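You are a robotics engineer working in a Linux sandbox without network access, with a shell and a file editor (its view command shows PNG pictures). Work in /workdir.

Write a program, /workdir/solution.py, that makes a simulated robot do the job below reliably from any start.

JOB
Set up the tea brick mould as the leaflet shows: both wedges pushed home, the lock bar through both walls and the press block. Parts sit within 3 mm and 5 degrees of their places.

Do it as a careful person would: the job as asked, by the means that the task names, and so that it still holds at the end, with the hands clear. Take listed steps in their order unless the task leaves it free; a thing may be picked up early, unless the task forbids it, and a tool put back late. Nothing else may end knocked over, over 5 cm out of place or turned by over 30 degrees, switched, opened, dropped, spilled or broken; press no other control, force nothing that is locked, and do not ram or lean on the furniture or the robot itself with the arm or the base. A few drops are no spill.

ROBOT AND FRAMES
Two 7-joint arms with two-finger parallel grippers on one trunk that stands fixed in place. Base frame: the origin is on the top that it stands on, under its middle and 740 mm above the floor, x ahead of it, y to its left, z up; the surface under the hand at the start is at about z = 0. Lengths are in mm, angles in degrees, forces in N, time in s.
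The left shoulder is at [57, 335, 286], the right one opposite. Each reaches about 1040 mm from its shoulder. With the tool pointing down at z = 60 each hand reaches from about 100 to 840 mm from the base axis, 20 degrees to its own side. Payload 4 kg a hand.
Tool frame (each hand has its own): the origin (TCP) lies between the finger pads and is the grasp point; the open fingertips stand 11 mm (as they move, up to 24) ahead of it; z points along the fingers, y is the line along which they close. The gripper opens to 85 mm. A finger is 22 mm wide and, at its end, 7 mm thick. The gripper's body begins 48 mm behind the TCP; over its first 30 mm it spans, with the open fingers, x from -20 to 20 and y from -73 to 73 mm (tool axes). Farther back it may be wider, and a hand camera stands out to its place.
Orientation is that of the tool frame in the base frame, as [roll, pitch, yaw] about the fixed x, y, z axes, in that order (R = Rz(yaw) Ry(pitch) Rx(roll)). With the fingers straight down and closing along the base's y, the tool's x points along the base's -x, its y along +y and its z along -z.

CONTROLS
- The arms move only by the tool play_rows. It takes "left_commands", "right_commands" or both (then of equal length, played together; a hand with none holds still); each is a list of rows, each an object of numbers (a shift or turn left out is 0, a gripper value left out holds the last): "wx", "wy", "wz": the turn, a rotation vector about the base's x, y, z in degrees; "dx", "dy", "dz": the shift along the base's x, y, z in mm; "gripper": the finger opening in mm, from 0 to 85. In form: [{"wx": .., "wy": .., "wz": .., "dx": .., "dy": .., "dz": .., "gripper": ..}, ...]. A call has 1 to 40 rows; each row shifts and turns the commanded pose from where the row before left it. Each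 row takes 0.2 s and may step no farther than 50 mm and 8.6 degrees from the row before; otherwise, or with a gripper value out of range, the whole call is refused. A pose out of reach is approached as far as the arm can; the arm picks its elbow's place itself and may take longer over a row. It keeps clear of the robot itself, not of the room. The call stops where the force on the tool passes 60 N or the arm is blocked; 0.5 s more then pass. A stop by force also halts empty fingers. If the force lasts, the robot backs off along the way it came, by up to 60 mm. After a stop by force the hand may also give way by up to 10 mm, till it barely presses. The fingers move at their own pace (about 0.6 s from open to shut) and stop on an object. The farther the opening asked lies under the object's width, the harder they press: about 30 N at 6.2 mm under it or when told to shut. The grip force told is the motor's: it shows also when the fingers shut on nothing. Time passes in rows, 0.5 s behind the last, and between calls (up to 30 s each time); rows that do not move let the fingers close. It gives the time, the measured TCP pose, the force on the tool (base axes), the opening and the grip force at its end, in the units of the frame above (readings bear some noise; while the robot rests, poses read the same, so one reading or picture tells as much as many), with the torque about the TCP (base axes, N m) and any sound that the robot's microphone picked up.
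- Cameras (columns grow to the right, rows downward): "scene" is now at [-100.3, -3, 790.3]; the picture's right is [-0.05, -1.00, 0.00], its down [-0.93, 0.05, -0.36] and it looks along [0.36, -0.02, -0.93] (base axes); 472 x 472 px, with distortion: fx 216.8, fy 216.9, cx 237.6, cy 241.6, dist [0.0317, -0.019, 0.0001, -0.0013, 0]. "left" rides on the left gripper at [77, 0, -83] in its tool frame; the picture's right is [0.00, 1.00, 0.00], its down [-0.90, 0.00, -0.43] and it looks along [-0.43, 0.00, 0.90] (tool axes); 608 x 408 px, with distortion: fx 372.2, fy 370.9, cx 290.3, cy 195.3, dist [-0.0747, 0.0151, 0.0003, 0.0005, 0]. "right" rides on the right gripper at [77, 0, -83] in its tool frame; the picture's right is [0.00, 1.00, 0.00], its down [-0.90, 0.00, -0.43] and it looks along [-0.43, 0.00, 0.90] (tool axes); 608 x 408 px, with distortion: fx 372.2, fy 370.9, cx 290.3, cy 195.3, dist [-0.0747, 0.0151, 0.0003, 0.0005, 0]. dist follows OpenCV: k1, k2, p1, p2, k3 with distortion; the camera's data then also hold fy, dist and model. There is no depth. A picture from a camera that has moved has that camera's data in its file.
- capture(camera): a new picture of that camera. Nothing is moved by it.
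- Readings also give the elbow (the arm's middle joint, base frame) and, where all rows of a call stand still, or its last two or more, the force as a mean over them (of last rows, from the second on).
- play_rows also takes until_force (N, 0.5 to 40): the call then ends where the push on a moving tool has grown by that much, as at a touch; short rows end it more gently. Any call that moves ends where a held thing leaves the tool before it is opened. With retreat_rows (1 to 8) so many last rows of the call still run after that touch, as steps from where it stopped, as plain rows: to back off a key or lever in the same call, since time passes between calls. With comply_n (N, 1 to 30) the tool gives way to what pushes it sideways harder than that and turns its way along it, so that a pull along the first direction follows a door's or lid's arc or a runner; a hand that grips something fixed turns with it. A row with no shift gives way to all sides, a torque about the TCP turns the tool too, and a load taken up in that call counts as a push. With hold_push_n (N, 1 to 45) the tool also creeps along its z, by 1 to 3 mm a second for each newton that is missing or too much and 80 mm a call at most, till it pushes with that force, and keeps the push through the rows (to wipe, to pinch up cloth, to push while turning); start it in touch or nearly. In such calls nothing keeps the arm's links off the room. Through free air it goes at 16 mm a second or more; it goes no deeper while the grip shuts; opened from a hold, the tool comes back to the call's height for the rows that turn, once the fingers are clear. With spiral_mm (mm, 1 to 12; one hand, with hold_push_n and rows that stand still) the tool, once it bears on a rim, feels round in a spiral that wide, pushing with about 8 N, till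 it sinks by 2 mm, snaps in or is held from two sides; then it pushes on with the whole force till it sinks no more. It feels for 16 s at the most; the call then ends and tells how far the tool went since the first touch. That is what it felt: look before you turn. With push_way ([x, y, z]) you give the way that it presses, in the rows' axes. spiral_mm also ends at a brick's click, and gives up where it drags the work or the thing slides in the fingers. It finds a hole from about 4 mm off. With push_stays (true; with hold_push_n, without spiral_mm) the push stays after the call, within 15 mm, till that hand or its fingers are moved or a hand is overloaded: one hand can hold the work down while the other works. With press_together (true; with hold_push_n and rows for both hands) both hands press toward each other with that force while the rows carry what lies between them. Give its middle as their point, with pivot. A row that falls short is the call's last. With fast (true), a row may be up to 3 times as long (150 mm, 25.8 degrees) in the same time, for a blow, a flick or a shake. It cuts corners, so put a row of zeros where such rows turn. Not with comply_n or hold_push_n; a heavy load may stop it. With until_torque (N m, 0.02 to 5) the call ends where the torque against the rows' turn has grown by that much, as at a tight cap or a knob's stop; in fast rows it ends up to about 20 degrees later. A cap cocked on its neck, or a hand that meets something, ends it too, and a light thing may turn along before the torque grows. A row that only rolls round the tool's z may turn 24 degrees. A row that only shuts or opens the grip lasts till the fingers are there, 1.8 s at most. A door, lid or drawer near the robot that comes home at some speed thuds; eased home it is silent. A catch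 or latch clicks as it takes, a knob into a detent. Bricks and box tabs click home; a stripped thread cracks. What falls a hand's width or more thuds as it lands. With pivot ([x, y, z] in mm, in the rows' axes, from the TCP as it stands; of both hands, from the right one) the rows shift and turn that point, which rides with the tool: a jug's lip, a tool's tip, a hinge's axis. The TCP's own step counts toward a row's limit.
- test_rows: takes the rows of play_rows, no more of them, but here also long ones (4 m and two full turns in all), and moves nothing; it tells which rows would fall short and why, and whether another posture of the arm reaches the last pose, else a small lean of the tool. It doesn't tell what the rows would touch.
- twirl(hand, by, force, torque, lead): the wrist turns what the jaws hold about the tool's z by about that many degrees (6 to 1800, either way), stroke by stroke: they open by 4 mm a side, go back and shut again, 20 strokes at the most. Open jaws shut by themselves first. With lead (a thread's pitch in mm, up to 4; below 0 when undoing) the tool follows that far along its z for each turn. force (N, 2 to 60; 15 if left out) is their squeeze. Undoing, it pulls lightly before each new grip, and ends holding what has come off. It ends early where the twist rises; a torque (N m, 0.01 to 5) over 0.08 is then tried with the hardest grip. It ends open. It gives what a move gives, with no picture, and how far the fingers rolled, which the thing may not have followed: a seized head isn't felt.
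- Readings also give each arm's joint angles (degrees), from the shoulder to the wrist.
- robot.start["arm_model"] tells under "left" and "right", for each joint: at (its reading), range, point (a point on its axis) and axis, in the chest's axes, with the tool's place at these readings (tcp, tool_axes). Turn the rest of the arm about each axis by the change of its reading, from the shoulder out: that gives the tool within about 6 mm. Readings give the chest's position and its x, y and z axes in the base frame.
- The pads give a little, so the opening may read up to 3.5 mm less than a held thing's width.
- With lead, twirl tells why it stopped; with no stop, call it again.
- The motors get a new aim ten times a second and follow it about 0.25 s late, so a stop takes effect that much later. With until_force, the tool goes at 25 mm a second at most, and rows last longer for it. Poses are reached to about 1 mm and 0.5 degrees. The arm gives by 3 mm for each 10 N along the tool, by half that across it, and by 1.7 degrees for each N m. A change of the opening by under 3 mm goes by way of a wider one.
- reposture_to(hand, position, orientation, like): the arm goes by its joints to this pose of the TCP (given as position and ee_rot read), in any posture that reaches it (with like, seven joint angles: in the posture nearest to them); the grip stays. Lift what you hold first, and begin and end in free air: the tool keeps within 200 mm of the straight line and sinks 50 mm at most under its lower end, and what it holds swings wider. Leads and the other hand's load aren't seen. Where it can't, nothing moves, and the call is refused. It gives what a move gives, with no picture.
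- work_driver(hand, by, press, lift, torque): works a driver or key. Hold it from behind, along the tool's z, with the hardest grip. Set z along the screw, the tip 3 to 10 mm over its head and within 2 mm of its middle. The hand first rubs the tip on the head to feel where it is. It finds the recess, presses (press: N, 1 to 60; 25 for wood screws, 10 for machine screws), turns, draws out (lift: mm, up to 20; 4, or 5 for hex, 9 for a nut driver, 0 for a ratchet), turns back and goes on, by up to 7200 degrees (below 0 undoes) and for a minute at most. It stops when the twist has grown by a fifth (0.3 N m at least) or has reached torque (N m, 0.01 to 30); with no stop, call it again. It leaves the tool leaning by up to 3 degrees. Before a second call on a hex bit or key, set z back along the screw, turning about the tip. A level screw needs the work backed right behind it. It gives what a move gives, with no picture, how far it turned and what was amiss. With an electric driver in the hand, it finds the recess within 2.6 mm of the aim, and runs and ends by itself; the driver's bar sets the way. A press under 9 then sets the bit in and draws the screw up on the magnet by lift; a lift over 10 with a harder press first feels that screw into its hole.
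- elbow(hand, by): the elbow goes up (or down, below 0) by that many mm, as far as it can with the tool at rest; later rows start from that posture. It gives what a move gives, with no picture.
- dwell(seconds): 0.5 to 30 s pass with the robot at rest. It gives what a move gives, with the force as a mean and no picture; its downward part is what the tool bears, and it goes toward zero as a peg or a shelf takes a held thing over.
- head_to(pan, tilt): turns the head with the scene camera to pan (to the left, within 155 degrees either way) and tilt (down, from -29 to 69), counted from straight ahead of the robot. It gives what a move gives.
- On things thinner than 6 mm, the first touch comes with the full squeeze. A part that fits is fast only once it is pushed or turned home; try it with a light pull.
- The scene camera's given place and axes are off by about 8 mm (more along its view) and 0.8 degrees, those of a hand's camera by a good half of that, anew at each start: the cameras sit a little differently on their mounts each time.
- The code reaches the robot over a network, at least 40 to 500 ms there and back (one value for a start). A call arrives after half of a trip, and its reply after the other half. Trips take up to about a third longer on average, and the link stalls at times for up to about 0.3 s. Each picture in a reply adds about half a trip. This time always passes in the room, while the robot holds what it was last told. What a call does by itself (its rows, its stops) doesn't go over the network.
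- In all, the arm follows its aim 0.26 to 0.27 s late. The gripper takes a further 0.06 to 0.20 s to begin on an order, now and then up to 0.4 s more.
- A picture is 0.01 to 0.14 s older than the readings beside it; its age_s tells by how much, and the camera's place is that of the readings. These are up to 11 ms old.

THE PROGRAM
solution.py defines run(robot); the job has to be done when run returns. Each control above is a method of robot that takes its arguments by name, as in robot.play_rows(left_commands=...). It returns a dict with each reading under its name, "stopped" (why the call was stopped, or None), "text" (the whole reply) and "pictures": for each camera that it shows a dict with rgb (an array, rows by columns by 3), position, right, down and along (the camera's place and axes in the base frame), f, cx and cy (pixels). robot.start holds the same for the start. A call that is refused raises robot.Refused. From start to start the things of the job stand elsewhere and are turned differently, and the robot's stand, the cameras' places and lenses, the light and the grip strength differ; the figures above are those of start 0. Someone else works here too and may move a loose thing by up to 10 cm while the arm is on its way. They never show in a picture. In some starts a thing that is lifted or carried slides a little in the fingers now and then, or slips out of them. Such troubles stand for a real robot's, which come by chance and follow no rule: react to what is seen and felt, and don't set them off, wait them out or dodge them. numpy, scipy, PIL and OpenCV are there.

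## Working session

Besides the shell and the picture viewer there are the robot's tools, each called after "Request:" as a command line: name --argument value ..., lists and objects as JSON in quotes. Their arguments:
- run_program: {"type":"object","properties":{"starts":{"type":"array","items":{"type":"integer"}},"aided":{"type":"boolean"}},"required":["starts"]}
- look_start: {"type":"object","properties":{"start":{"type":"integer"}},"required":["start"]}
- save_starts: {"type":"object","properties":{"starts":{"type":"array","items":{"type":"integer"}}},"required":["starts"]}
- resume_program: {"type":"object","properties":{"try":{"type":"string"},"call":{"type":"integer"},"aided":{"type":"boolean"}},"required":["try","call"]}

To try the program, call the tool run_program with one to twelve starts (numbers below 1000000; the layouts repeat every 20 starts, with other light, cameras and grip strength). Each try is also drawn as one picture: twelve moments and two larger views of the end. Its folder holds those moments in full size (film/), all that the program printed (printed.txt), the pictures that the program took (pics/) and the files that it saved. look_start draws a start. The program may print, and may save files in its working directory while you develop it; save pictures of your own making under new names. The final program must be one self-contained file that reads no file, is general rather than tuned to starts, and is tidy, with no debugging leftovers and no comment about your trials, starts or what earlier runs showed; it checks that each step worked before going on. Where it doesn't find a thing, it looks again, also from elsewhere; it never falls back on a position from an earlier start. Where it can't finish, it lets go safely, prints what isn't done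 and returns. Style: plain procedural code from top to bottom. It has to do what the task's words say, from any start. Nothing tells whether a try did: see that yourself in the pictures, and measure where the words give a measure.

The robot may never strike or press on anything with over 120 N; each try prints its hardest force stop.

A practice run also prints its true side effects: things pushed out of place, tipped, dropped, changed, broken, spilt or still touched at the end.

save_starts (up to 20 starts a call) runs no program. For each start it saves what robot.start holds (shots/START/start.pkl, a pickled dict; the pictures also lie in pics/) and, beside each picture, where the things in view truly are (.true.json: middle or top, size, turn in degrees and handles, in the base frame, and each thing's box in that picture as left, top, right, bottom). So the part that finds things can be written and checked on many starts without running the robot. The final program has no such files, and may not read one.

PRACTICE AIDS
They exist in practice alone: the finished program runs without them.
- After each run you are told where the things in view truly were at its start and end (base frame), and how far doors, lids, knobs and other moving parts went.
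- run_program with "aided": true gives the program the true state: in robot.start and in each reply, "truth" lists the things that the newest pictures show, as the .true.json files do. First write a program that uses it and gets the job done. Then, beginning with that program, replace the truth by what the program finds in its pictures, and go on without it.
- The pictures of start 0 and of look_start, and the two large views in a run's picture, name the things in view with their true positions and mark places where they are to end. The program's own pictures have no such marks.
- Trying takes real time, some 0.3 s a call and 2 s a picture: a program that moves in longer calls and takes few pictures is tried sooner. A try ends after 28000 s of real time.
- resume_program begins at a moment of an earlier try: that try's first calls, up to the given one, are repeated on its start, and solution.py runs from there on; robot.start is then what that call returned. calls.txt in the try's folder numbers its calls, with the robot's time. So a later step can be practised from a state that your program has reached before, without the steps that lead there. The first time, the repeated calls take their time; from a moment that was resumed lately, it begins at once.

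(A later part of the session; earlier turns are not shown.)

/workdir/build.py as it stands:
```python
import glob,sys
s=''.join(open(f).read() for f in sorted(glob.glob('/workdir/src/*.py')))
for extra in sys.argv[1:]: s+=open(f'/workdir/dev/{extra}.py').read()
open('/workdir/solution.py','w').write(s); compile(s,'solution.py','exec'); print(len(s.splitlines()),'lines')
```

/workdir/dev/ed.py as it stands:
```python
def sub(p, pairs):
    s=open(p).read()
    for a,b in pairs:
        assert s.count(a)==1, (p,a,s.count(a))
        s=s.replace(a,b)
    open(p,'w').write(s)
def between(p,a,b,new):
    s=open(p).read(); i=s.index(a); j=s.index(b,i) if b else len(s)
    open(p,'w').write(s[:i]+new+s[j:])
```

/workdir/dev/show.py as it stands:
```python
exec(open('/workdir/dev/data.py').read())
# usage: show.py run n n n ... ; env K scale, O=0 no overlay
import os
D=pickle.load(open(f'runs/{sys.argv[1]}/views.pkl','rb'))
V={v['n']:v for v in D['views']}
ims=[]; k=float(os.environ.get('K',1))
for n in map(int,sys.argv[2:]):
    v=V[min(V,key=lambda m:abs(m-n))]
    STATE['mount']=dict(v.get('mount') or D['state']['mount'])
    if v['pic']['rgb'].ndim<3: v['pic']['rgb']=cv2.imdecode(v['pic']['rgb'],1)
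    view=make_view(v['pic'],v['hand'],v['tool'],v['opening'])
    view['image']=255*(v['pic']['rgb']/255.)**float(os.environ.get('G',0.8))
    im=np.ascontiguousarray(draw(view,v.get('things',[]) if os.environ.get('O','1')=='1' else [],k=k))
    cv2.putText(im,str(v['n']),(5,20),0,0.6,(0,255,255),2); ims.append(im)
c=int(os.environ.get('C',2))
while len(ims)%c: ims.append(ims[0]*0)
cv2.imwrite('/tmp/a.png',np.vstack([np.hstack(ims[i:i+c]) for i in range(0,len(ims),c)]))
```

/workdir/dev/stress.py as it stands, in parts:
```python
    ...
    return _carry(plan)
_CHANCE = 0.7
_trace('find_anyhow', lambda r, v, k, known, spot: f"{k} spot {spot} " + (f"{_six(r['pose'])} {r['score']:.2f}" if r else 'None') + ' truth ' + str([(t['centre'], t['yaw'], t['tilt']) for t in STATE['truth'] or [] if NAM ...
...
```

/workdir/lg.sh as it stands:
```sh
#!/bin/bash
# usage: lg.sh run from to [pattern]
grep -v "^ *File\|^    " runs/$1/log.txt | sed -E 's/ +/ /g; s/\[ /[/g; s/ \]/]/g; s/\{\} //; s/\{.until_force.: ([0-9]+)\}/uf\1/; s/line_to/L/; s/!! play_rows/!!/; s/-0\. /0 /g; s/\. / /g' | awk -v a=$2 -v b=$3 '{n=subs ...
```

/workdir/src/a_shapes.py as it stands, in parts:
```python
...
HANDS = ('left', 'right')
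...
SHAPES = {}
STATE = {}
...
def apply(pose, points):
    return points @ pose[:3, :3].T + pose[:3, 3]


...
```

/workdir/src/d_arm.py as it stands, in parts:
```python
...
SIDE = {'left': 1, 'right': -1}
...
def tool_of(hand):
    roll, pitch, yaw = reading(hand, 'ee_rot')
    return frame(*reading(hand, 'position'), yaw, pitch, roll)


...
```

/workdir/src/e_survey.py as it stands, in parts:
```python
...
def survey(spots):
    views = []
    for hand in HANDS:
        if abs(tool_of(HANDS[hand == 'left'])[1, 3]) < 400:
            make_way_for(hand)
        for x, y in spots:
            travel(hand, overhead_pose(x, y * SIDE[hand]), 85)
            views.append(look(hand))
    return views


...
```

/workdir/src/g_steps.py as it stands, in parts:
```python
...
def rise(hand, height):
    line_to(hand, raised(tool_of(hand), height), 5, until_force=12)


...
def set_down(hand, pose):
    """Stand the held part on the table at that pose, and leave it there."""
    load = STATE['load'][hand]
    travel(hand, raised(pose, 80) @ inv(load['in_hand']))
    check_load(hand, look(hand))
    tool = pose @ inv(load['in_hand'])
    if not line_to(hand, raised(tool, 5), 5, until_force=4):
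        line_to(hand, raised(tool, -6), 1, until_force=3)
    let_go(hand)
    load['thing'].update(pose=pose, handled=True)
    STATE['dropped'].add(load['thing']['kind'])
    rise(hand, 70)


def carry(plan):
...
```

```bash
cd /workdir && W=200 ./lg.sh 025_start70 329 340;  W=170 ./lg.sh 025_start70 340 2000 "====|find_anyhow|SETBACK|push_clear|!!|real" | sed 's/truth.*//'
```

```text
[329 1041s] next_carry ==== NO PLAN short wall[244.5 113.5 36.5 97.9 0.4 -96.6]
[330 1073s] L () err [-0.4 0.6 0 -0.1 -0.1 -0.] F [0.4, 0.9, 0.2] op 85.1
[331 1082s] travel left [300 760 380 180 0 60.] dq 2
[332 1085s] set_fingers 7.0 -> 7.0 grip 0.1 F [-0.1, 0.8, 0.0]
[334 1094s] L () err [0.2 -0.8 -0.8 -0.1 0.4 -0.1] F [-0.8, 0.3, 0.1] op 7.0
[334 1094s] travel right [226.9 115.5 146.9 180 0 180.] dq 1
[335 1096s] set_fingers 0.0 -> 0.0 grip 20.7 F [0.2, 0.9, -0.2]
[336 1098s] L (5,) uf6 err [0.2 0.2 0 -0.1 -0.1 -0.1] F [0.1, 0.2, 0.9] op 0.0
[337 1101s] L (5,) uf6 err [-0.3 0 -0.1 -0.1 -0.1 -0.1] F [-1.1, -0.2, 0.1] op 0.0
[338 1102s] L (5,) uf6 err [-0.4 -0.3 -0.1 -0.1 -0.1 -0.1] F [0.9, 0.3, -0.6] op 0.0
[341 1117s] push_clear done
[398 1323s] next_carry ==== NO PLAN short wall[244.4 125 30.8 88.8 0 -95.3]
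[410 1398s] push_clear done
[466 1596s] next_carry ==== NO PLAN short wall[244.6 125.3 31 88.8 -0.2 -95.1]
[474 1648s] push_clear done
[529 1841s] next_carry ==== short wall right grip [0 15.5 22.2 180 89.4 90.] roll 0 op 79 cost 0.6 stage [418.9 -280.5 5.8 90 0 -150.]
[547 1910s] !! touch [-1.4, 0.4, 1.3] []
[549 1918s] next_carry ==== short wall right grip [0 18.6 32.7 180 -60 -90.] roll 0 op 79 cost 7.8 stage [395 305 -0.2 0 0 150.]
[566 1979s] !! touch [-0.7, -0.7, 0.6] []
[568 1987s] next_carry ==== short wall left grip [-3.3 0 43.5 180 10 180.] roll 0 op 28 cost 2.4 seat 0
[592 2040s] !! touch [0.0, 0.5, 0.7] []
[597 2056s] real time 983.7010052204132 cpu 303.186405255 MB 376
```

```bash
cd /workdir && W=200 ./lg.sh 025_start70 398 411;  W=200 ./lg.sh 025_start70 466 475; python - <<'E'
import pickle
D=pickle.load(open('/workdir/runs/025_start70/views.pkl','rb'))
last=None
for v in D['views']:
    s=[(t['centre'],t['yaw'],t['tilt']) for t in v['truth'] if 'short' in t['name']]
    if s!=last: print(v['n'],s)
    last=s
E
sed -n '8,14p' runs/025_start70/calls.txt
```

```text
[398 1323s] look_again 
[398 1323s] next_carry ==== NO PLAN short wall[244.4 125 30.8 88.8 0 -95.3]
[399 1355s] L () err [-0.4 0.3 -0.4 -0.1 0.1 0.] F [-1.0, -0.5, -0.7] op 85.1
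[400 1364s] travel left [300 760 380 180 0 60.] dq 0
[401 1366s] set_fingers 7.0 -> 7.4 grip 0.1 F [0.4, -0.2, 0.4]
[403 1375s] L () err [0 -0.3 -0.1 0 -0.1 0.3] F [-0.1, -0.6, -0.3] op 7.4
[403 1375s] travel right [226.6 126.6 142 180 0 -5.] dq 2
[404 1377s] set_fingers 0.0 -> 0.0 grip 20.8 F [0.6, 1.0, 0.6]
[405 1379s] L (5,) uf6 err [0.2 0 0.1 0 -0.1 0.3] F [-0.3, 0.3, 0.7] op 0.0
[406 1382s] L (5,) uf6 err [0.1 -0.4 0.8 0 -0.1 0.3] F [-0.1, 0.1, -0.8] op 0.0
[407 1384s] L (5,) uf6 err [0.2 -0.1 0.6 0 -0.1 -0.2] F [0.8, -0.1, -0.6] op 0.0
[410 1398s] L (5,) uf12 err [0 -0.2 0.6 0 0 0.] F [-0.4, 0.1, -0.5] op 0.0
[410 1398s] push_clear done
[411 1400s] set_fingers 7.0 -> 7.9 grip 0.1 F [1.2, 0.4, -0.2]
[466 1596s] look_again 
[466 1596s] next_carry ==== NO PLAN short wall[244.6 125.3 31 88.8 -0.2 -95.1]
[467 1628s] set_fingers 7.0 -> 6.1 grip 0.1 F [0.0, -0.2, -0.1]
[468 1631s] travel left [226.7 126.9 142.2 180 0 180.] dq 5
[469 1632s] set_fingers 0.0 -> 0.0 grip 19.6 F [0.1, -0.4, 0.2]
[470 1634s] L (5,) uf6 err [0.1 0.2 -0.4 0.3 0.1 0.4] F [-0.1, 0.6, 0.2] op 0.0
[471 1638s] L (5,) uf6 err [0.3 0.3 -0.1 0.3 0.1 0.4] F [-0.7, 0.9, 0.9] op 0.0
[472 1639s] L (5,) uf6 err [0.2 0.3 0.4 -0.2 0.1 -0.1] F [0.7, 0.2, 0.3] op 0.0
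[474 1648s] L (5,) uf12 err [-0.7 0.9 -1.4 0.2 0.1 0.1] F [0.4, 0.3, -0.3] op 0.0
[474 1648s] push_clear done
[475 1649s] set_fingers 7.0 -> 8.2 grip 0.0 F [0.0, -0.1, 0.0]
348 [([214.0, 75.0, 36.0], -96.0, 0), ([227.0, 127.0, 32.0], -6.0, 90)]
480 [([214.0, 75.0, 36.0], -96.0, 0), ([227.0, 149.0, 32.0], 83.0, 90)]
545 [([214.0, 75.0, 36.0], -96.0, 0), ([410.0, -266.0, 86.0], 96.0, 90)]
554 [([214.0, 75.0, 36.0], -96.0, 0), ([411.0, -266.0, 6.0], -175.0, 90)]
564 [([214.0, 75.0, 36.0], -96.0, 0), ([394.0, 305.0, 97.0], -120.0, 180)]
576 [([214.0, 75.0, 36.0], -96.0, 0), ([395.0, 305.0, 18.0], -120.0, 180)]
585 [([214.0, 75.0, 36.0], -96.0, 0), ([224.0, 171.0, 115.0], -95.0, 180)]
588 [([214.0, 75.0, 36.0], -96.0, 0), ([224.0, 171.0, 104.0], -96.0, 180)]
595 [([214.0, 75.0, 36.0], -96.0, 0), ([224.0, 171.0, 36.0], -96.0, 180)]
8 27.5 s reposture_to
9 27.8 s capture
10 34.0 s reposture_to
11 34.3 s capture
12 38.2 s reposture_to
13 40.4 s play_rows
14 40.6 s capture
```

```bash
cd /workdir && sed -i 's/_CHANCE = 0.7/_CHANCE = 0.5/' dev/stress.py && python build.py debug stress
```

```text
1783 lines
```

Request:
run_program --starts '[63,68,75,61,64,67,69]' --aided true

```text
start 63: the program ran to its end; ended at 371 s after 131 calls; force stops 0; side effects: none; picture: runs/026_start63/film.png
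truly, at the start (base frame, mm): iron mould bed middle [214.0, 427.0, 19.0], turned -76.0 degrees; brass pattern plate middle [132.0, 651.0, 6.0], turned 40.0 degrees; long mould wall middle [350.0, 635.0, 36.0], turned -98.0 degrees; short mould wall middle [422.0, 507.0, 18.0], turned -110.0 degrees; dark wedge middle [274.0, 605.0, 19.0], turned 167.0 degrees; long mould wall middle [283.0, 189.0, 36.0], turned -62.0 degrees; short mould wall middle [163.0, 560.0, 18.0], turned 71.0 degrees; dark wedge middle [430.0, 445.0, 19.0], turned -177.0 degrees; press block middle [127.0, 139.0, 31.0], turned -33.0 degrees; steel lock bar middle [352.0, 423.0, 5.0], turned 12.0 degrees; flask collar middle [350.0, -85.0, 15.0], turned -90.0 degrees; bamboo flask cap middle [375.0, -185.0, 17.0], turned -90.0 degrees; grip sleeve middle [255.0, -165.0, 28.0], turned -90.0 degrees; tea flask leaflet middle [539.0, -300.0, 133.0], turned -90.0 degrees; glass flask middle [295.0, -300.0, 60.0], turned -90.0 degrees
truly, at the end (base frame, mm): iron mould bed middle [214.0, 427.0, 19.0], turned -76.0 degrees; brass pattern plate middle [233.0, 419.0, 30.0], turned 118.0 degrees; long mould wall middle [350.0, 635.0, 36.0], turned -98.0 degrees; short mould wall middle [422.0, 507.0, 18.0], turned -110.0 degrees; dark wedge middle [274.0, 605.0, 19.0], turned 167.0 degrees; long mould wall middle [283.0, 189.0, 36.0], turned -62.0 degrees; short mould wall middle [163.0, 560.0, 18.0], turned 71.0 degrees; dark wedge middle [430.0, 445.0, 19.0], turned -177.0 degrees; press block middle [127.0, 139.0, 31.0], turned -33.0 degrees; steel lock bar middle [352.0, 423.0, 5.0], turned 12.0 degrees
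Setback: the fingers did not close on the plate
Setback: deliberate drop
Setback: the left arm cannot go there: it found no way there; nothing moved
Setback: the left arm cannot go there: it found no way there; nothing moved
Setback: the left arm cannot go there: it found no way there; nothing moved
Setback: the left arm cannot go there: it found no way there; nothing moved
Setback: the left arm cannot go there: it found no way there; nothing moved
Not done: plate, long wall, long wall, short wall, short wall, wedge, wedge, press block, lock bar

start 68: the program ran to its end; ended at 2922 s after 962 calls; force stops 0; side effects: none; picture: runs/026_start68/film.png
truly, at the start (base frame, mm): iron mould bed middle [199.0, -42.0, 19.0], turned -19.0 degrees; brass pattern plate middle [197.0, 184.0, 6.0], turned -138.0 degrees; long mould wall middle [362.0, 133.0, 36.0], turned -61.0 degrees; short mould wall middle [289.0, 262.0, 18.0], turned 106.0 degrees; dark wedge middle [385.0, -37.0, 19.0], turned -7.0 degrees; long mould wall middle [366.0, -154.0, 36.0], turned -103.0 degrees; short mould wall middle [396.0, -260.0, 18.0], turned 82.0 degrees; dark wedge middle [171.0, -316.0, 19.0], turned 38.0 degrees; press block middle [256.0, -228.0, 31.0], turned -78.0 degrees; steel lock bar middle [519.0, 172.0, 5.0], turned -164.0 degrees; brick mould leaflet middle [568.0, -145.0, 133.0], turned -97.0 degrees; flask collar middle [350.0, -535.0, 15.0], turned -90.0 degrees; bamboo flask cap middle [375.0, -635.0, 17.0], turned -90.0 degrees; grip sleeve middle [255.0, -615.0, 28.0], turned -90.0 degrees
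truly, at the end (base frame, mm): iron mould bed middle [199.0, -42.0, 19.0], turned -19.0 degrees; long mould wall middle [211.0, -9.0, 46.0], turned -19.0 degrees; short mould wall middle [245.0, -58.0, 36.0], turned 161.0 degrees; dark wedge middle [216.0, 6.0, 37.0], turned -19.0 degrees; long mould wall middle [188.0, -74.0, 46.0], turned 161.0 degrees; short mould wall middle [154.0, -25.0, 36.0], turned -19.0 degrees; dark wedge middle [182.0, -89.0, 37.0], turned 161.0 degrees; press block middle [200.0, -42.0, 71.0], turned 161.0 degrees; steel lock bar middle [199.0, -43.0, 66.0], turned -19.0 degrees; tea tin lid middle [290.0, 740.0, 81.0], turned 90.0 degrees; glass flask middle [295.0, -750.0, 60.0], turned -90.0 degrees; tea tin middle [290.0, 740.0, 34.0], turned 90.0 degrees; tea flask leaflet middle [539.0, -750.0, 133.0], turned -90.0 degrees; leaf basket middle [360.0, -880.0, 27.0], turned -90.0 degrees; grip sleeve middle [255.0, -615.0, 28.0], turned -90.0 degrees; bamboo flask cap middle [375.0, -635.0, 17.0], turned -90.0 degrees
Setback: the plate slipped out of the fingers
Setback: the long wall slipped out of the fingers
Setback: deliberate drop
Setback: the long wall is not where it was
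Setback: deliberate drop
Setback: deliberate drop
Setback: the short wall slipped out of the fingers
Setback: the wedge does not go in
The mould is set up.

start 75: the program ran to its end; ended at 4163 s after 1239 calls; force stops 0; side effects: none; picture: runs/026_start75/film.png
truly, at the start (base frame, mm): iron mould bed middle [278.0, -22.0, 19.0], turned -96.0 degrees; brass pattern plate middle [166.0, 233.0, 6.0], turned 122.0 degrees; long mould wall middle [342.0, 152.0, 36.0], turned -99.0 degrees; short mould wall middle [265.0, 214.0, 18.0], turned 143.0 degrees; dark wedge middle [322.0, 256.0, 19.0], turned -104.0 degrees; long mould wall middle [347.0, -278.0, 36.0], turned -93.0 degrees; short mould wall middle [399.0, -336.0, 18.0], turned 136.0 degrees; dark wedge middle [290.0, -345.0, 19.0], turned -146.0 degrees; press block middle [273.0, -218.0, 31.0], turned -67.0 degrees; steel lock bar middle [117.0, -46.0, 5.0], turned 176.0 degrees; brick mould leaflet middle [538.0, -47.0, 133.0], turned -92.0 degrees; flask collar middle [300.0, -535.0, 15.0], turned -90.0 degrees
truly, at the end (base frame, mm): iron mould bed middle [278.0, -22.0, 19.0], turned -96.0 degrees; long mould wall middle [312.0, -26.0, 46.0], turned -96.0 degrees; short mould wall middle [283.0, 26.0, 36.0], turned -96.0 degrees; dark wedge middle [228.0, -17.0, 37.0], turned 84.0 degrees; long mould wall middle [244.0, -18.0, 46.0], turned 84.0 degrees; short mould wall middle [273.0, -70.0, 36.0], turned -96.0 degrees; press block middle [279.0, -22.0, 71.0], turned -96.0 degrees; steel lock bar middle [278.0, -21.0, 66.0], turned 84.0 degrees; glass flask middle [245.0, -750.0, 60.0], turned -90.0 degrees; tea flask leaflet middle [489.0, -750.0,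 133.0], turned -90.0 degrees; tea tin middle [240.0, 740.0, 34.0], turned 90.0 degrees; leaf basket middle [310.0, -880.0, 27.0], turned -90.0 degrees; bamboo flask cap middle [325.0, -635.0, 17.0], turned -90.0 degrees; grip sleeve middle [205.0, -615.0, 28.0], turned -90.0 degrees; flask collar middle [300.0, -535.0, 15.0], turned -90.0 degrees
Setback: deliberate drop
Setback: the long wall is not where it was
Setback: deliberate drop
Setback: deliberate drop
Setback: the wedge lay where no grip brings it to its seat
Setback: the wedge lay where no grip brings it to its seat
Setback: the wedge is not where it was
Setback: the wedge is not where it was
Setback: the press block slipped out of the fingers
The mould is set up.

start 61: the program ran to its end; ended at 1951 s after 663 calls; force stops 0; side effects: none; picture: runs/026_start61/film.png
truly, at the start (base frame, mm): iron mould bed middle [311.0, 29.0, 19.0], turned -93.0 degrees; brass pattern plate middle [136.0, 92.0, 6.0], turned -2.0 degrees; long mould wall middle [419.0, 245.0, 36.0], turned -91.0 degrees; short mould wall middle [178.0, 307.0, 18.0], turned 63.0 degrees; dark wedge middle [200.0, 209.0, 19.0], turned -137.0 degrees; long mould wall middle [358.0, -226.0, 36.0], turned -90.0 degrees; short mould wall middle [289.0, -139.0, 18.0], turned 110.0 degrees; dark wedge middle [196.0, -103.0, 19.0], turned -26.0 degrees; press block middle [138.0, -200.0, 31.0], turned 16.0 degrees; steel lock bar middle [429.0, 8.0, 5.0], turned 3.0 degrees; brick mould leaflet middle [555.0, -46.0, 133.0], turned -92.0 degrees
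truly, at the end (base frame, mm): iron mould bed middle [311.0, 29.0, 19.0], turned -93.0 degrees; long mould wall middle [276.0, 30.0, 46.0], turned 87.0 degrees; short mould wall middle [313.0, 76.0, 36.0], turned 87.0 degrees; dark wedge middle [261.0, 31.0, 37.0], turned 87.0 degrees; long mould wall middle [345.0, 27.0, 46.0], turned -93.0 degrees; short mould wall middle [308.0, -20.0, 36.0], turned 87.0 degrees; dark wedge middle [361.0, 26.0, 37.0], turned -93.0 degrees; press block middle [311.0, 28.0, 71.0], turned 88.0 degrees; steel lock bar middle [310.0, 28.0, 66.0], turned -93.0 degrees; glass flask middle [295.0, -700.0, 60.0], turned -90.0 degrees; leaf basket middle [360.0, -830.0, 27.0], turned -90.0 degrees; tea flask leaflet middle [539.0, -700.0, 133.0], turned -90.0 degrees; grip sleeve middle [255.0, -565.0, 28.0], turned -90.0 degrees; bamboo flask cap middle [375.0, -585.0, 17.0], turned -90.0 degrees
Setback: deliberate drop
Setback: deliberate drop
Setback: deliberate drop
Setback: the wedge is not where it was
The mould is set up.

start 64: the program ran to its end; ended at 5888 s after 1535 calls; force stops 0; side effects: flask basket was pushed out of place; picture: runs/026_start64/film.png
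truly, at the start (base frame, mm): iron mould bed middle [271.0, 20.0, 19.0], turned 179.0 degrees; brass pattern plate middle [101.0, 115.0, 6.0], turned -120.0 degrees; long mould wall middle [382.0, 209.0, 36.0], turned -97.0 degrees; short mould wall middle [315.0, 276.0, 18.0], turned -129.0 degrees; dark wedge middle [429.0, 38.0, 19.0], turned 99.0 degrees; long mould wall middle [371.0, -163.0, 36.0], turned -112.0 degrees; short mould wall middle [95.0, -19.0, 18.0], turned 161.0 degrees; dark wedge middle [285.0, -144.0, 19.0], turned 146.0 degrees; press block middle [194.0, -261.0, 31.0], turned -82.0 degrees; steel lock bar middle [475.0, -251.0, 5.0], turned 159.0 degrees; brick mould leaflet middle [580.0, 55.0, 133.0], turned -83.0 degrees
truly, at the end (base frame, mm): iron mould bed middle [271.0, 20.0, 19.0], turned 179.0 degrees; brass pattern plate middle [271.0, 19.0, 21.0], turned -2.0 degrees; long mould wall middle [271.0, 54.0, 46.0], turned -1.0 degrees; short mould wall middle [319.0, 18.0, 36.0], turned -2.0 degrees; dark wedge middle [281.0, 23.0, 34.0], turned -88.0 degrees; long mould wall middle [270.0, -15.0, 46.0], turned 179.0 degrees; short mould wall middle [222.0, 20.0, 36.0], turned -2.0 degrees; dark wedge middle [286.0, -146.0, 19.0], turned 150.0 degrees; press block middle [194.0, -261.0, 31.0], turned -82.0 degrees; steel lock bar middle [475.0, -251.0, 5.0], turned 159.0 degrees; glass flask middle [294.0, -698.0, 60.0], turned -90.0 degrees; tea flask leaflet middle [539.0, -700.0, 133.0], turned -90.0 degrees; grip sleeve middle [255.0, -565.0, 28.0], turned -90.0 degrees; bamboo flask cap middle [375.0, -585.0, 17.0], turned -90.0 degrees
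Setback: deliberate drop
Setback: deliberate drop
Setback: the long wall is not where it was
Setback: the right arm cannot go there: it found no way there; nothing moved
Setback: deliberate drop
Setback: the long wall lay where no grip brings it to its seat
Setback: the long wall is not where it was
Setback: deliberate drop
Setback: deliberate drop
Setback: the wedge lay where no grip brings it to its seat
Setback: the wedge lay where no grip brings it to its seat
Setback: the wedge lay where no grip brings it to its seat
Setback: the wedge lay where no grip brings it to its seat
Setback: the wedge lay where no grip brings it to its seat
Setback: the wedge lay where no grip brings it to its seat
Not done: wedge, wedge, press block, lock bar

start 67: the program ran to its end; ended at 2446 s after 756 calls; force stops 0; side effects: none; picture: runs/026_start67/film.png
truly, at the start (base frame, mm): iron mould bed middle [266.0, 76.0, 19.0], turned -94.0 degrees; brass pattern plate middle [15.0, 127.0, 6.0], turned 134.0 degrees; long mould wall middle [284.0, 272.0, 36.0], turned -65.0 degrees; short mould wall middle [346.0, 215.0, 18.0], turned 3.0 degrees; dark wedge middle [142.0, 32.0, 19.0], turned -32.0 degrees; long mould wall middle [275.0, -126.0, 36.0], turned -84.0 degrees; short mould wall middle [382.0, -78.0, 18.0], turned 171.0 degrees; dark wedge middle [188.0, -159.0, 19.0], turned -156.0 degrees; press block middle [84.0, -211.0, 31.0], turned -98.0 degrees; steel lock bar middle [377.0, 66.0, 5.0], turned -175.0 degrees; brick mould leaflet middle [544.0, 60.0, 133.0], turned -90.0 degrees; flask collar middle [300.0, -435.0, 15.0], turned -90.0 degrees
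truly, at the end (base frame, mm): iron mould bed middle [266.0, 76.0, 19.0], turned -94.0 degrees; long mould wall middle [231.0, 78.0, 46.0], turned 86.0 degrees; short mould wall middle [270.0, 124.0, 36.0], turned 86.0 degrees; dark wedge middle [215.0, 80.0, 37.0], turned 86.0 degrees; long mould wall middle [300.0, 74.0, 46.0], turned -94.0 degrees; short mould wall middle [263.0, 28.0, 36.0], turned -94.0 degrees; dark wedge middle [316.0, 73.0, 37.0], turned -94.0 degrees; press block middle [266.0, 76.0, 71.0], turned 87.0 degrees; steel lock bar middle [266.0, 76.0, 66.0], turned -94.0 degrees; leaf basket middle [310.0, -780.0, 27.0], turned -90.0 degrees; glass flask middle [245.0, -650.0, 60.0], turned -90.0 degrees; tea flask leaflet middle [488.0, -650.0, 133.0], turned -90.0 degrees; bamboo flask cap middle [325.0, -535.0, 17.0], turned -90.0 degrees; grip sleeve middle [205.0, -515.0, 28.0], turned -90.0 degrees
Setback: deliberate drop
Setback: deliberate drop
Setback: deliberate drop
Setback: no free way for the left hand
The mould is set up.

start 69: the program ran to its end; ended at 2321 s after 665 calls; force stops 0; side effects: none; picture: runs/026_start69/film.png
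truly, at the start (base frame, mm): iron mould bed middle [330.0, 9.0, 19.0], turned -174.0 degrees; brass pattern plate middle [295.0, 237.0, 6.0], turned 56.0 degrees; long mould wall middle [412.0, 198.0, 36.0], turned -80.0 degrees; short mould wall middle [187.0, 159.0, 18.0], turned -155.0 degrees; dark wedge middle [356.0, 333.0, 19.0], turned 62.0 degrees; long mould wall middle [394.0, -160.0, 36.0], turned -76.0 degrees; short mould wall middle [414.0, -295.0, 18.0], turned 119.0 degrees; dark wedge middle [233.0, -260.0, 19.0], turned 19.0 degrees; press block middle [153.0, 30.0, 31.0], turned 56.0 degrees; steel lock bar middle [293.0, -162.0, 5.0], turned -71.0 degrees; brick mould leaflet middle [575.0, 37.0, 133.0], turned -85.0 degrees
truly, at the end (base frame, mm): iron mould bed middle [330.0, 9.0, 19.0], turned -174.0 degrees; brass pattern plate middle [331.0, 9.0, 21.0], turned -174.0 degrees; long mould wall middle [327.0, 44.0, 46.0], turned 6.0 degrees; short mould wall middle [379.0, 14.0, 36.0], turned -174.0 degrees; dark wedge middle [342.0, 8.0, 34.0], turned -175.0 degrees; long mould wall middle [334.0, -25.0, 46.0], turned -174.0 degrees; short mould wall middle [283.0, 4.0, 36.0], turned 6.0 degrees; dark wedge middle [325.0, 60.0, 37.0], turned 6.0 degrees; press block middle [153.0, 30.0, 31.0], turned 56.0 degrees; steel lock bar middle [293.0, -162.0, 5.0], turned -71.0 degrees; glass flask middle [295.0, -700.0, 60.0], turned -90.0 degrees; tea tin middle [290.0, 790.0, 34.0], turned 90.0 degrees; leaf basket middle [360.0, -830.0, 27.0], turned -90.0 degrees; tea flask leaflet middle [539.0, -700.0, 133.0], turned -90.0 degrees; grip sleeve middle [255.0, -565.0, 28.0], turned -90.0 degrees; bamboo flask cap middle [375.0, -585.0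, 17.0], turned -90.0 degrees
Setback: deliberate drop
Setback: deliberate drop
Setback: the wedge lay where no grip brings it to its seat
Setback: the wedge lay where no grip brings it to its seat
Setback: the wedge lay where no grip brings it to its seat
Setback: the wedge lay where no grip brings it to its seat
Setback: the wedge lay where no grip brings it to its seat
Setback: the wedge lay where no grip brings it to its seat
Not done: wedge, press block, lock bar
```

```bash
cd /workdir; W=330 ./lg.sh 026_start63 44 58; W=330 ./lg.sh 026_start63 100 120 | cut -c1-330; grep "real time" runs/026*/log.txt
```

```text
[44 139s] first_look 
[44 139s] next_carry ==== plate left grip [0 0 24.8 180 0 180.] roll 0 op 68 cost 0.4 stage [410 35 -0.2 0 0 0.]
[45 150s] travel right [300 -760 380 180 0 -60.] dq 1
[46 152s] set_fingers 68.4 -> 68.4 grip 0.1 F [0.4, -0.4, 0.2]
[48 166s] L () err [0.2 0.4 -1.2 -0.1 0.1 0.1] F [-1.6, -0.2, -0.6] op 68.4
[48 166s] travel left [132 650.9 102.6 180 0 -139.6] dq 1
[49 166s] fit_either_way plate 0.94 [132.4 650.6 -0.2 0 0 40.6]
[50 168s] L (5,) uf6 err [0.3 -0.4 -0.1 -0.1 0.1 -0.1] F [0.2, 0.6, 0.1] op 68.4
[51 171s] L (5,) uf6 err [-0.7 -0.6 1.1 -0.1 0.1 -0.1] F [-0.4, 0.0, -0.6] op 68.4
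[52 173s] L (5,) uf6 err [-0.3 0.1 2.7 -0.3 -0.1 -0.2] F [-0.5, -0.8, 5.0] op 68.8
[53 175s] set_fingers 0.0 -> 0.0 grip 14.3 F [-1.1, 0.9, 21.5]
[53 175s] pick SETBACK the fingers did not close on the plate
[54 177s] set_fingers 7.0 -> 7.6 grip 0.1 F [0.8, 1.0, 1.5]
[55 181s] L (5,) uf12 err [-1.1 -4.3 -10 -0.6 0 -0.] F [0.5, -0.9, -1.4] op 8.0
[56 184s] L () err [0.6 -0.1 -0.8 0 0 0.] F [-0.4, 1.0, 0.2] op 8.0
[57 186s] set_fingers 85.0 -> 84.7 grip 0.0 F [-0.1, -1.1, 1.3]
[58 196s] travel left [286.1 450 415.7 180 -20 0.] dq 1
[100 338s] set_fingers 59.4 -> 59.4 grip 0.1 F [0.3, -0.6, -0.4]
[101 339s] set_fingers 66.4 -> 66.8 grip 0.0 F [-0.3, 0.4, 0.1]
[102 343s] L (5,) uf12 err [-0.2 -0.4 -0.2 0.1 0 -0.] F [0.3, 0.0, 0.5] op 66.8
[103 345s] set_fingers 85.0 -> 85.3 grip 0.1 F [0.6, -0.1, 0.0]
[104 345s] !! REFUSED reposture_to {'hand': 'left', 'position': [286.1253093575941, 450.0, 415.70416345302567], 'orientation': [180.0, -19.99999999999999, 0.0], 'like': [-44.92745123172088, -19.9357619464717, 0.0, 105.36377936990584, -14.179268049245195, 80.41701302980448, 45.55526299602559]} it found no way there; nothing moved
[106 347s] !! REFUSED reposture_to {'hand': 'left', 'position': [286.1253093575941, 450.0, 415.70416345302567], 'orientation': [180.0, -19.99999999999999, 0.0], 'like': [-44.92745123172088, -19.9357619464717, 0.0, 105.36377936990584, -14.179268049245195, 80.41701302980448, 45.55526299602559]} it found no way there; nothing moved
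[108 349s] !! REFUSED reposture_to {'hand': 'left', 'position': [286.1253093575941, 450.0, 415.70416345302567], 'orientation': [180.0, -19.99999999999999, 0.0], 'like': [-44.92745123172088, -19.9357619464717, 0.0, 105.36377936990584, -14.179268049245195, 80.41701302980448, 45.55526299602559]} it found no way there; nothing moved
[108 349s] travel SETBACK the left arm cannot go there: it found no way there; nothing moved
[108 349s] look_again SETBACK the left arm cannot go there: it found no way there; nothing moved
[109 349s] !! REFUSED reposture_to {'hand': 'left', 'position': [286.1253093575941, 450.0, 415.70416345302567], 'orientation': [180.0, -19.99999999999999, 0.0], 'like': [-44.92745123172088, -19.9357619464717, 0.0, 105.36377936990584, -14.179268049245195, 80.41701302980448, 45.55526299602559]} it found no way there; nothing moved
[111 350s] !! REFUSED reposture_to {'hand': 'left', 'position': [286.1253093575941, 450.0, 415.70416345302567], 'orientation': [180.0, -19.99999999999999, 0.0], 'like': [-44.92745123172088, -19.9357619464717, 0.0, 105.36377936990584, -14.179268049245195, 80.41701302980448, 45.55526299602559]} it found no way there; nothing moved
[113 351s] !! REFUSED reposture_to {'hand': 'left', 'position': [286.1253093575941, 450.0, 415.70416345302567], 'orientation': [180.0, -19.99999999999999, 0.0], 'like': [-44.92745123172088, -19.9357619464717, 0.0, 105.36377936990584, -14.179268049245195, 80.41701302980448, 45.55526299602559]} it found no way there; nothing moved
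[113 351s] travel SETBACK the left arm cannot go there: it found no way there; nothing moved
[113 351s] look_again SETBACK the left arm cannot go there: it found no way there; nothing moved
[114 351s] !! REFUSED reposture_to {'hand': 'left', 'position': [286.1253093575941, 450.0, 415.70416345302567], 'orientation': [180.0, -19.99999999999999, 0.0], 'like': [-44.92745123172088, -19.9357619464717, 0.0, 105.36377936990584, -14.179268049245195, 80.41701302980448, 45.55526299602559]} it found no way there; nothing moved
[116 353s] !! REFUSED reposture_to {'hand': 'left', 'position': [286.1253093575941, 450.0, 415.70416345302567], 'orientation': [180.0, -19.99999999999999, 0.0], 'like': [-44.92745123172088, -19.9357619464717, 0.0, 105.36377936990584, -14.179268049245195, 80.41701302980448, 45.55526299602559]} it found no way there; nothing moved
[118 354s] !! REFUSED reposture_to {'hand': 'left', 'position': [286.1253093575941, 450.0, 415.70416345302567], 'orientation': [180.0, -19.99999999999999, 0.0], 'like': [-44.92745123172088, -19.9357619464717, 0.0, 105.36377936990584, -14.179268049245195, 80.41701302980448, 45.55526299602559]} it found no way there; nothing moved
[118 354s] travel SETBACK the left arm cannot go there: it found no way there; nothing moved
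[118 354s] look_again SETBACK the left arm cannot go there: it found no way there; nothing moved
[119 354s] !! REFUSED reposture_to {'hand': 'left', 'position': [286.1253093575941, 450.0, 415.70416345302567], 'orientation': [180.0, -19.99999999999999, 0.0], 'like': [-44.92745123172088, -19.9357619464717, 0.0, 105.36377936990584, -14.179268049245195, 80.41701302980448, 45.55526299602559]} it found no way there; nothing moved
runs/026_start61/log.txt:[663 1951s] real time 1466.4643371105194 cpu 218.306685893 MB 410
runs/026_start63/log.txt:[131 371s] real time 312.39766335487366 cpu 45.4281195 MB 234
runs/026_start64/log.txt:[1535 5888s] real time 5494.425440788269 cpu 1839.422531753 MB 461
runs/026_start67/log.txt:[756 2446s] real time 1826.010721206665 cpu 247.570350065 MB 425
runs/026_start68/log.txt:[962 2922s] real time 2241.919687986374 cpu 355.605441733 MB 436
runs/026_start69/log.txt:[665 2321s] real time 2314.719723701477 cpu 892.706289507 MB 411
runs/026_start75/log.txt:[1239 4162s] real time 3232.087878227234 cpu 657.129687391 MB 438
```

```bash
cd /workdir && python - <<'E'
exec(open('dev/ed.py').read())
sub('src/e_survey.py',[("if abs(tool_of(HANDS[hand == 'left'])[1, 3]) < 400:","if tool_of(HANDS[hand == 'left'])[1, 3] * SIDE[hand] > -400:")])
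import pickle
D=pickle.load(open('/workdir/runs/026_start64/views.pkl','rb'))
last={}
for v in D['views']:
    for t in v['truth']:
        if 'basket' in t['name'] or 'flask' in t['name'] or 'sleeve' in t['name']:
            if last.get(t['name'])!=t['centre']: print(v['n'],t['name'],t['centre'])
            last[t['name']]=t['centre']
E
W=200 ./lg.sh 026_start64 0 1100 "====|DROP|find_anyhow|SETBACK|push_clear|REFUSED|!! rep" | grep -v "carry SETBACK\|look_again SETB" | sed 's/truth.*//'
```

```text
5 grip sleeve [255.0, -565.0, 28.0]
5 flask collar [350.0, -485.0, 15.0]
5 bamboo flask cap [375.0, -585.0, 17.0]
9 glass flask [295.0, -700.0, 60.0]
25 tea flask leaflet [539.0, -700.0, 133.0]
72 leaf basket [360.0, -830.0, 27.0]
654 glass flask [294.0, -698.0, 60.0]
706 leaf basket [419.0, -906.0, 27.0]
[31 102s] next_carry ==== plate right grip [0 0 24.8 180 0 0.] roll 0 op 68 cost 0.8 seat 0
[44 163s] ######## DROP plate [-41.7 25.4 114.1 0.2 -0.1 13.9]
[101 377s] find_anyhow plate spot [252 24 27] [225.6 34.4 18 -0.7 0.2 -179.8] 0.82 
[101 377s] next_carry ==== plate left grip [-0.1 0 24.8 180 0.2 180.] roll 0 op 68 cost 0.3 seat 0
[122 440s] next_carry ==== long wall left grip [0 0 68.7 180 0 180.] roll 0 op 31 cost -1.0 seat 0
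[132 486s] ######## DROP long wall [44.7 -29.6 122.7 0 -0.1 -10.6]
[187 685s] find_anyhow long wall spot [372 -48 3] [346.2 -19.4 31.4 94.5 17.2 -8.2] 0.82 
[208 771s] find_anyhow long wall spot [378 180 33] [382 209 0.1 0 0.1 -97.4] 0.83 
[208 771s] next_carry ==== long wall left grip [-4.3 4 35.9 90 0 47.2] roll 0 op 85 cost 3.5 stage [317.6 -340.7 64.7 -60 90 0.]
[222 839s] next_carry ==== long wall left grip [0 0 68.7 180 0.1 180.] roll 0 op 31 cost -1.0 seat 0
[231 861s] pick SETBACK the long wall is not where it was
[286 1067s] find_anyhow long wall spot [342 168 3] [381.2 205.2 7.1 90.2 0.2 -101.2] 0.67 
[304 1154s] find_anyhow long wall spot [402 174 3] [363.9 223.4 28.3 107.6 -0.2 78.8] 0.79 
[304 1154s] next_carry ==== long wall left grip [14.1 16.7 35.9 90 0 -40.2] roll 0 op 85 cost 7.0 stage [365.4 -327.9 64.7 -30 -90 0.]
[321 1223s] next_carry ==== long wall left grip [35.3 0 63.5 180 -50 180.] roll 0 op 31 cost 6.2 stage [335.3 -310.2 -0.2 0 0 60.]
[340 1281s] next_carry ==== long wall left grip [2.6 0 68.5 180 -10 180.] roll 0 op 31 cost -0.0 seat 0
[364 1332s] next_carry ==== long wall right grip [12.1 14.5 35.9 -90 0 140.2] roll 0 op 85 cost 6.2 stage [364.3 302.6 64.7 -150 -90 0.]
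[378 1370s] !! REFUSED reposture_to {'hand': 'right', 'position': [340.87695251682595, 287.84251646666917, 148.53895171882814], 'orientation': [-131.86690565674556, 0.9751193565803721, 9.5084918376615
[379 1370s] !! REFUSED reposture_to {'hand': 'right', 'position': [388.7982090119576, 247.74965299837191, 132.15325781862504], 'orientation': [-145.33223587117666, -28.442368511371807, 34.625278833792
[380 1370s] !! REFUSED reposture_to {'hand': 'right', 'position': [411.31636570848536, 225.00757544072238, 125.07013706470178], 'orientation': [-160.56444036880478, -37.555134833254314, 54.43107896947
[380 1370s] travel SETBACK the right arm cannot go there: it found no way there; nothing moved
[444 1592s] find_anyhow long wall spot [342 168 3] [381.4 205.4 6.9 89.7 0.1 -101.2] 0.86 
[444 1592s] next_carry ==== long wall right grip [36.1 14.5 35.9 -90 0 140.1] roll 0 op 85 cost 7.7 stage [364.3 302.6 64.7 -150 -90 0.]
[463 1660s] next_carry ==== long wall left grip [-12.7 0 63.5 180 -50 180.] roll 0 op 31 cost 5.4 stage [335.2 -280.3 -0.2 0 0 30.]
[486 1719s] next_carry ==== long wall left grip [0 0 68.7 180 0 180.] roll 0 op 31 cost -1.0 seat 0
[496 1742s] ######## DROP long wall [11.2 -41.1 105.7 -0.1 0.2 -1.]
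[551 1938s] find_anyhow long wall spot [282 -84 15] [271.2 -56.2 7.2 90.1 0 -2.1] 0.89 
[551 1938s] next_carry ==== NO PLAN long wall[271.2 -56.2 7.2 90.1 0 -2.1]
[560 1995s] push_clear done
[615 2200s] find_anyhow long wall spot [216 -84 15] [169.8 -56.6 6.8 89.7 0 0.3] 0.88 
[615 2200s] next_carry ==== long wall right grip [-9.9 16.7 35.9 90 0 -40.] roll 5 op 85 cost 8.4 stage [377.6 350.7 64.7 120 -90 0.]
[634 2280s] next_carry ==== long wall right grip [35.3 0 63.5 180 -50 180.] roll 0 op 31 cost 5.2 stage [394.8 320.3 -0.2 0 0 -150.]
[643 2301s] pick SETBACK the long wall is not where it was
[701 2499s] find_anyhow long wall spot [522 186 33] None 
[712 2550s] find_anyhow long wall spot [258 -822 27] [214.3 -865.4 6.8 -90.1 0.1 -24.] 0.83 
[712 2550s] next_carry ==== long wall right grip [-12.2 -14.4 35.9 90 0 139.9] roll 0 op 85 cost 6.2 stage [359.7 319.7 64.7 0 90 0.]
[731 2626s] next_carry ==== long wall left grip [-40.6 0 32 180 -50 0.] roll 0 op 31 cost 7.4 stage [334.7 -309.8 -0.2 0 0 -120.]
[753 2684s] next_carry ==== long wall left grip [-2.6 0 68.5 180 10 180.] roll 0 op 31 cost -0.0 seat 0
[765 2719s] !! REFUSED reposture_to {'hand': 'left', 'position': [418.7296704125666, 54.58740742073143, 158.5865286261759], 'orientation': [-179.99894361362794, 10.000021146253388, 178.6463601243384],
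[766 2719s] !! REFUSED reposture_to {'hand': 'left', 'position': [480.869425690183, -152.8693918929758, 166.1497140407376], 'orientation': [-178.90014214356003, -5.605147352396913, -57.15595630104453]
[781 2758s] next_carry ==== short wall right grip [0 0 39.7 180 0 0.] roll 0 op 28 cost -1.0 seat 0
[795 2801s] ######## DROP short wall [42.5 41.9 108.8 -0.2 0.2 92.5]
[853 3006s] find_anyhow short wall spot [318 222 15] [316.6 213.4 -0.1 -0.4 0 -90.2] 0.84 
[872 3081s] find_anyhow short wall spot [96 -12 3] [95 -18.3 -0.4 0.3 -0.1 70.6] 0.86 
[872 3081s] next_carry ==== short wall right grip [0 0 39.7 180 0 180.] roll 0 op 28 cost -1.0 seat 0
[897 3156s] next_carry ==== short wall left grip [0 -1.4 30.4 180 9.7 -90.] roll 0 op 79 cost 0.2 stage [380 305 -0.2 0 0 0.]
[918 3227s] next_carry ==== short wall left grip [0 0 39.7 180 0 0.] roll 0 op 28 cost -1.0 seat 0
[940 3275s] next_carry ==== wedge left grip [0 8 46.9 180 0 90.] roll 0 op 56 cost 0.6 seat 0
[950 3307s] ######## DROP wedge [38 -19.5 125.8 0 0 167.1]
[1005 3502s] find_anyhow wedge spot [288 -144 21] [285.7 -146.1 -0.3 0.1 0 149.7] 0.88 
[1023 3586s] find_anyhow wedge spot [282 24 51] [299.8 24.4 33.7 90 -0.7 -87.7] 0.81 
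[1023 3586s] next_carry ==== NO PLAN wedge[299.8 24.4 33.7 90 -0.7 -87.7]
[1031 3641s] push_clear done
[1086 3840s] find_anyhow wedge spot [288 -144 21] [285.6 -146.1 -0.4 0 -0.1 149.7] 0.88 
```

```bash
cd /workdir && W=160 ./lg.sh 026_start64 213 231; W=160 ./lg.sh 026_start64 625 636; K=1 O=1 C=2 python dev/show.py 026_start64 218 630
```

```text
[213 800s] L (5,) uf6 err [-0.8 -0.5 0.1 0.3 -0.3 -0.1] F [-1.1, 0.8, 0.3] op 85.4
[214 802s] set_fingers 0.0 -> 71.8 grip 32.2 F [-0.6, -0.2, -0.4]
[215 805s] L (5,) uf12 err [1.3 0.9 1 0 0 0.] F [0.7, -0.4, -0.9] op 71.8
[215 805s] pick True
[216 814s] L () err [0.7 0.9 1.5 0 0 0.] F [0.7, -0.5, -0.1] op 71.8
[217 826s] travel left [332.2 -307.6 149.3 180 42.6 150.] dq 2
[218 826s] check_load 0.83 in_hand [0.7 -35.5 6.7 -90.4 -47.4 0.1]
[219 831s] L (5,) uf4 err [-0.6 1.5 0.9 -0.1 -0.3 -0.3] F [0.1, -0.5, -0.9] op 71.8
[220 831s] !! touch [0.0, 0.0, 0.6] []
[220 833s] L (1,) uf3 err [-0.4 -0.1 6.5 -0.1 -0.2 -0.3] F [0.0, 0.0, 0.6] op 71.8
[221 835s] set_fingers 78.8 -> 79.0 grip 0.1 F [0.0, 0.7, -0.1]
[222 839s] L (5,) uf12 err [-1 -1.2 0.6 0.1 0.1 0.] F [1.3, -0.5, 0.8] op 79.0
[222 839s] carry False
[222 839s] next_carry ==== long wall left grip [0 0 68.7 180 0.1 180.] roll 0 op 31 cost -1.0 seat 0
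[223 841s] set_fingers 30.8 -> 72.3 grip 31.8 F [-0.5, -1.0, 0.6]
[224 843s] L () err [0.5 0.2 0.6 0.1 0 0.1] F [0.1, 0.1, -0.6] op 72.3
[225 844s] set_fingers 30.8 -> 72.3 grip 31.5 F [-0.2, 0.2, -0.3]
[227 853s] set_fingers 30.8 -> 72.3 grip 31.3 F [-0.5, 1.3, -1.0]
[229 859s] set_fingers 30.8 -> 72.3 grip 32.4 F [-0.7, 0.2, -0.9]
[230 861s] set_fingers 30.8 -> 72.3 grip 32.1 F [-0.3, 0.3, -1.3]
[230 861s] travel left [382 208.8 146.8 -180 0 82.6] dq 2
[231 861s] pick SETBACK the long wall is not where it was
[625 2252s] L (5,) uf12 err [0.5 -0.7 -1.1 0 0 0.] F [0.2, 0.3, -1.0] op 73.0
[625 2252s] pick True
[626 2259s] L () err [-0.8 0 -0.6 0 0 0.] F [0.1, 0.3, 0.0] op 73.0
[629 2268s] L () err [0.6 -0.6 1.1 -0.3 -0.1 -0.] F [0.0, 0.2, -0.3] op 73.0
[629 2268s] travel right [380.6 311 134.6 180 -49.8 30.] dq 2
[630 2268s] check_load 0.32 in_hand [19.1 -35.9 7 -91 40.3 0.]
[631 2273s] L (5,) uf4 err [0 -1.4 -0.3 -0.3 0 -0.1] F [-0.1, -0.6, -1.1] op 73.0
[632 2273s] !! touch [0.2, 0.3, 0.3] []
[632 2275s] L (1,) uf3 err [-0.7 -0.7 8 -0.2 0 -0.] F [0.2, 0.3, 0.3] op 72.6
[633 2276s] set_fingers 78.8 -> 79.6 grip 0.1 F [-0.5, -0.2, 0.7]
[634 2280s] L (5,) uf12 err [0.3 -0.3 1.2 0 0 0.] F [0.4, -0.2, 0.0] op 79.6
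[634 2280s] carry False
[634 2280s] next_carry ==== long wall right grip [35.3 0 63.5 180 -50 180.] roll 0 op 31 cost 5.2 stage [394.8 320.3 -0.2 0 0 -150.]
[635 2285s] set_fingers 30.8 -> 72.5 grip 32.4 F [0.0, -0.5, 0.7]
[636 2287s] L () err [-0.2 0.2 0.7 -0.1 0.1 -0.1] F [0.1, -0.3, 0.4] op 72.5
```

View /tmp/a.png

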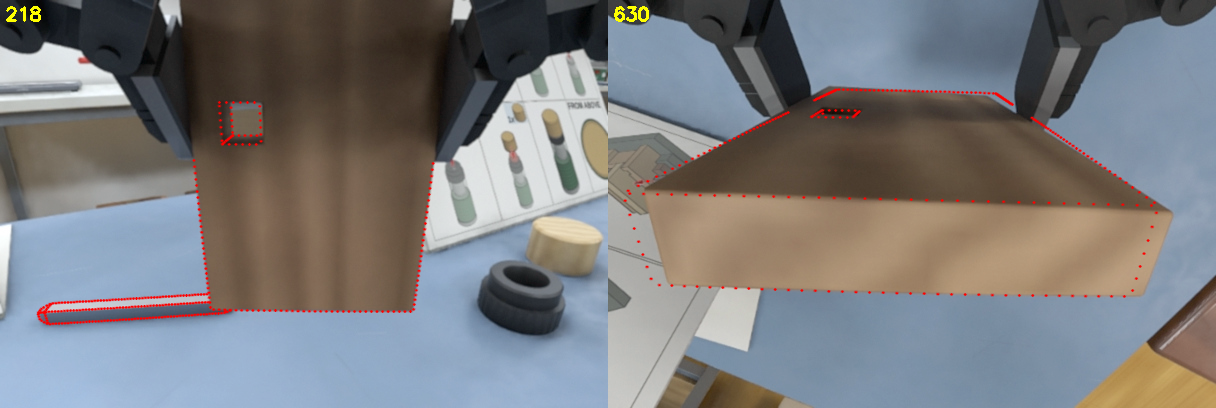

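```bash
cd /workdir && python - <<'E'
exec(open('dev/ed.py').read())
sub('src/g_steps.py',[("""    STATE['dropped'].add(load['thing']['kind'])
    rise(hand, 70)
""","""    STATE['dropped'].add(load['thing']['kind'])
    top = apply(pose, SHAPES[load['thing']['kind']]['corners'])[:, 2].max()
    rise(hand, max(70, top + 45 - tool[2, 3]))
""")])
E
for s in 75 61 68 67; do echo == $s; W=200 ./lg.sh 026_start$s 0 2100 "====|DROP|find_anyhow|SETBACK|push_clear" | grep -v "carry SETBACK\|look_again SETB" | sed 's/truth.*//' | grep -B2 "SETBACK.*\(where it was\|go in\|no free\)"; done
```

```text
== 75
[161 567s] next_carry ==== long wall left grip [0 0 68.7 180 0 0.] roll 0 op 31 cost -1.0 seat 0
[184 620s] next_carry ==== long wall right grip [-40.6 0 32 180 -50 0.] roll 0 op 31 cost 9.1 stage [440.2 304.7 -0.2 0 0 30.]
[192 644s] pick SETBACK the long wall is not where it was
--
[883 3083s] next_carry ==== wedge left grip [-11.3 0 37.4 180 -50 0.] roll 0 op 32 cost 4.7 stage [396.2 -355 -0.2 0 0 -90.]
[904 3140s] next_carry ==== wedge right grip [0 8 46.9 180 0 90.] roll 0 op 56 cost 0.6 seat 0
[912 3160s] pick SETBACK the wedge is not where it was
--
[972 3365s] next_carry ==== wedge right grip [15.8 0 9 0 -39.8 0.] roll 0 op 32 cost 5.3 stage [379.3 294.5 19.7 -150 -90 0.]
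[995 3434s] next_carry ==== wedge left grip [11.3 0 37.4 180 -50 180.] roll 0 op 32 cost 4.7 stage [378.8 -340 -0.2 0 0 90.]
[1004 3457s] pick SETBACK the wedge is not where it was
== 61
[473 1428s] next_carry ==== wedge left grip [0 20.8 38.3 180 -50 -90.] roll 0 op 56 cost 7.9 stage [365 -323.8 -0.2 0 0 0.]
[497 1490s] next_carry ==== wedge right grip [0 8 46.9 180 0 90.] roll 0 op 56 cost 0.6 seat 0
[504 1514s] pick SETBACK the wedge is not where it was
== 68
[274 957s] next_carry ==== long wall left grip [11.9 -14.4 35.9 -90 0 -40.1] roll 0 op 85 cost 7.7 stage [389.7 319.7 64.7 0 90 0.]
[292 1003s] next_carry ==== long wall left grip [12.7 0 63.5 180 -50 0.] roll 0 op 31 cost 7.5 stage [349.7 -369.8 -0.2 0 0 -120.]
[298 1014s] pick SETBACK the long wall is not where it was
== 67
[539 1750s] next_carry ==== wedge left grip [0 8 46.9 180 0 90.] roll 0 op 56 cost 1.9 seat 0
[573 1849s] next_carry ==== press block left grip [6.2 0 61.3 180 -25 180.] roll 0 op 30 cost 3.6 seat 0
[581 1870s] travel SETBACK no free way for the left hand
```

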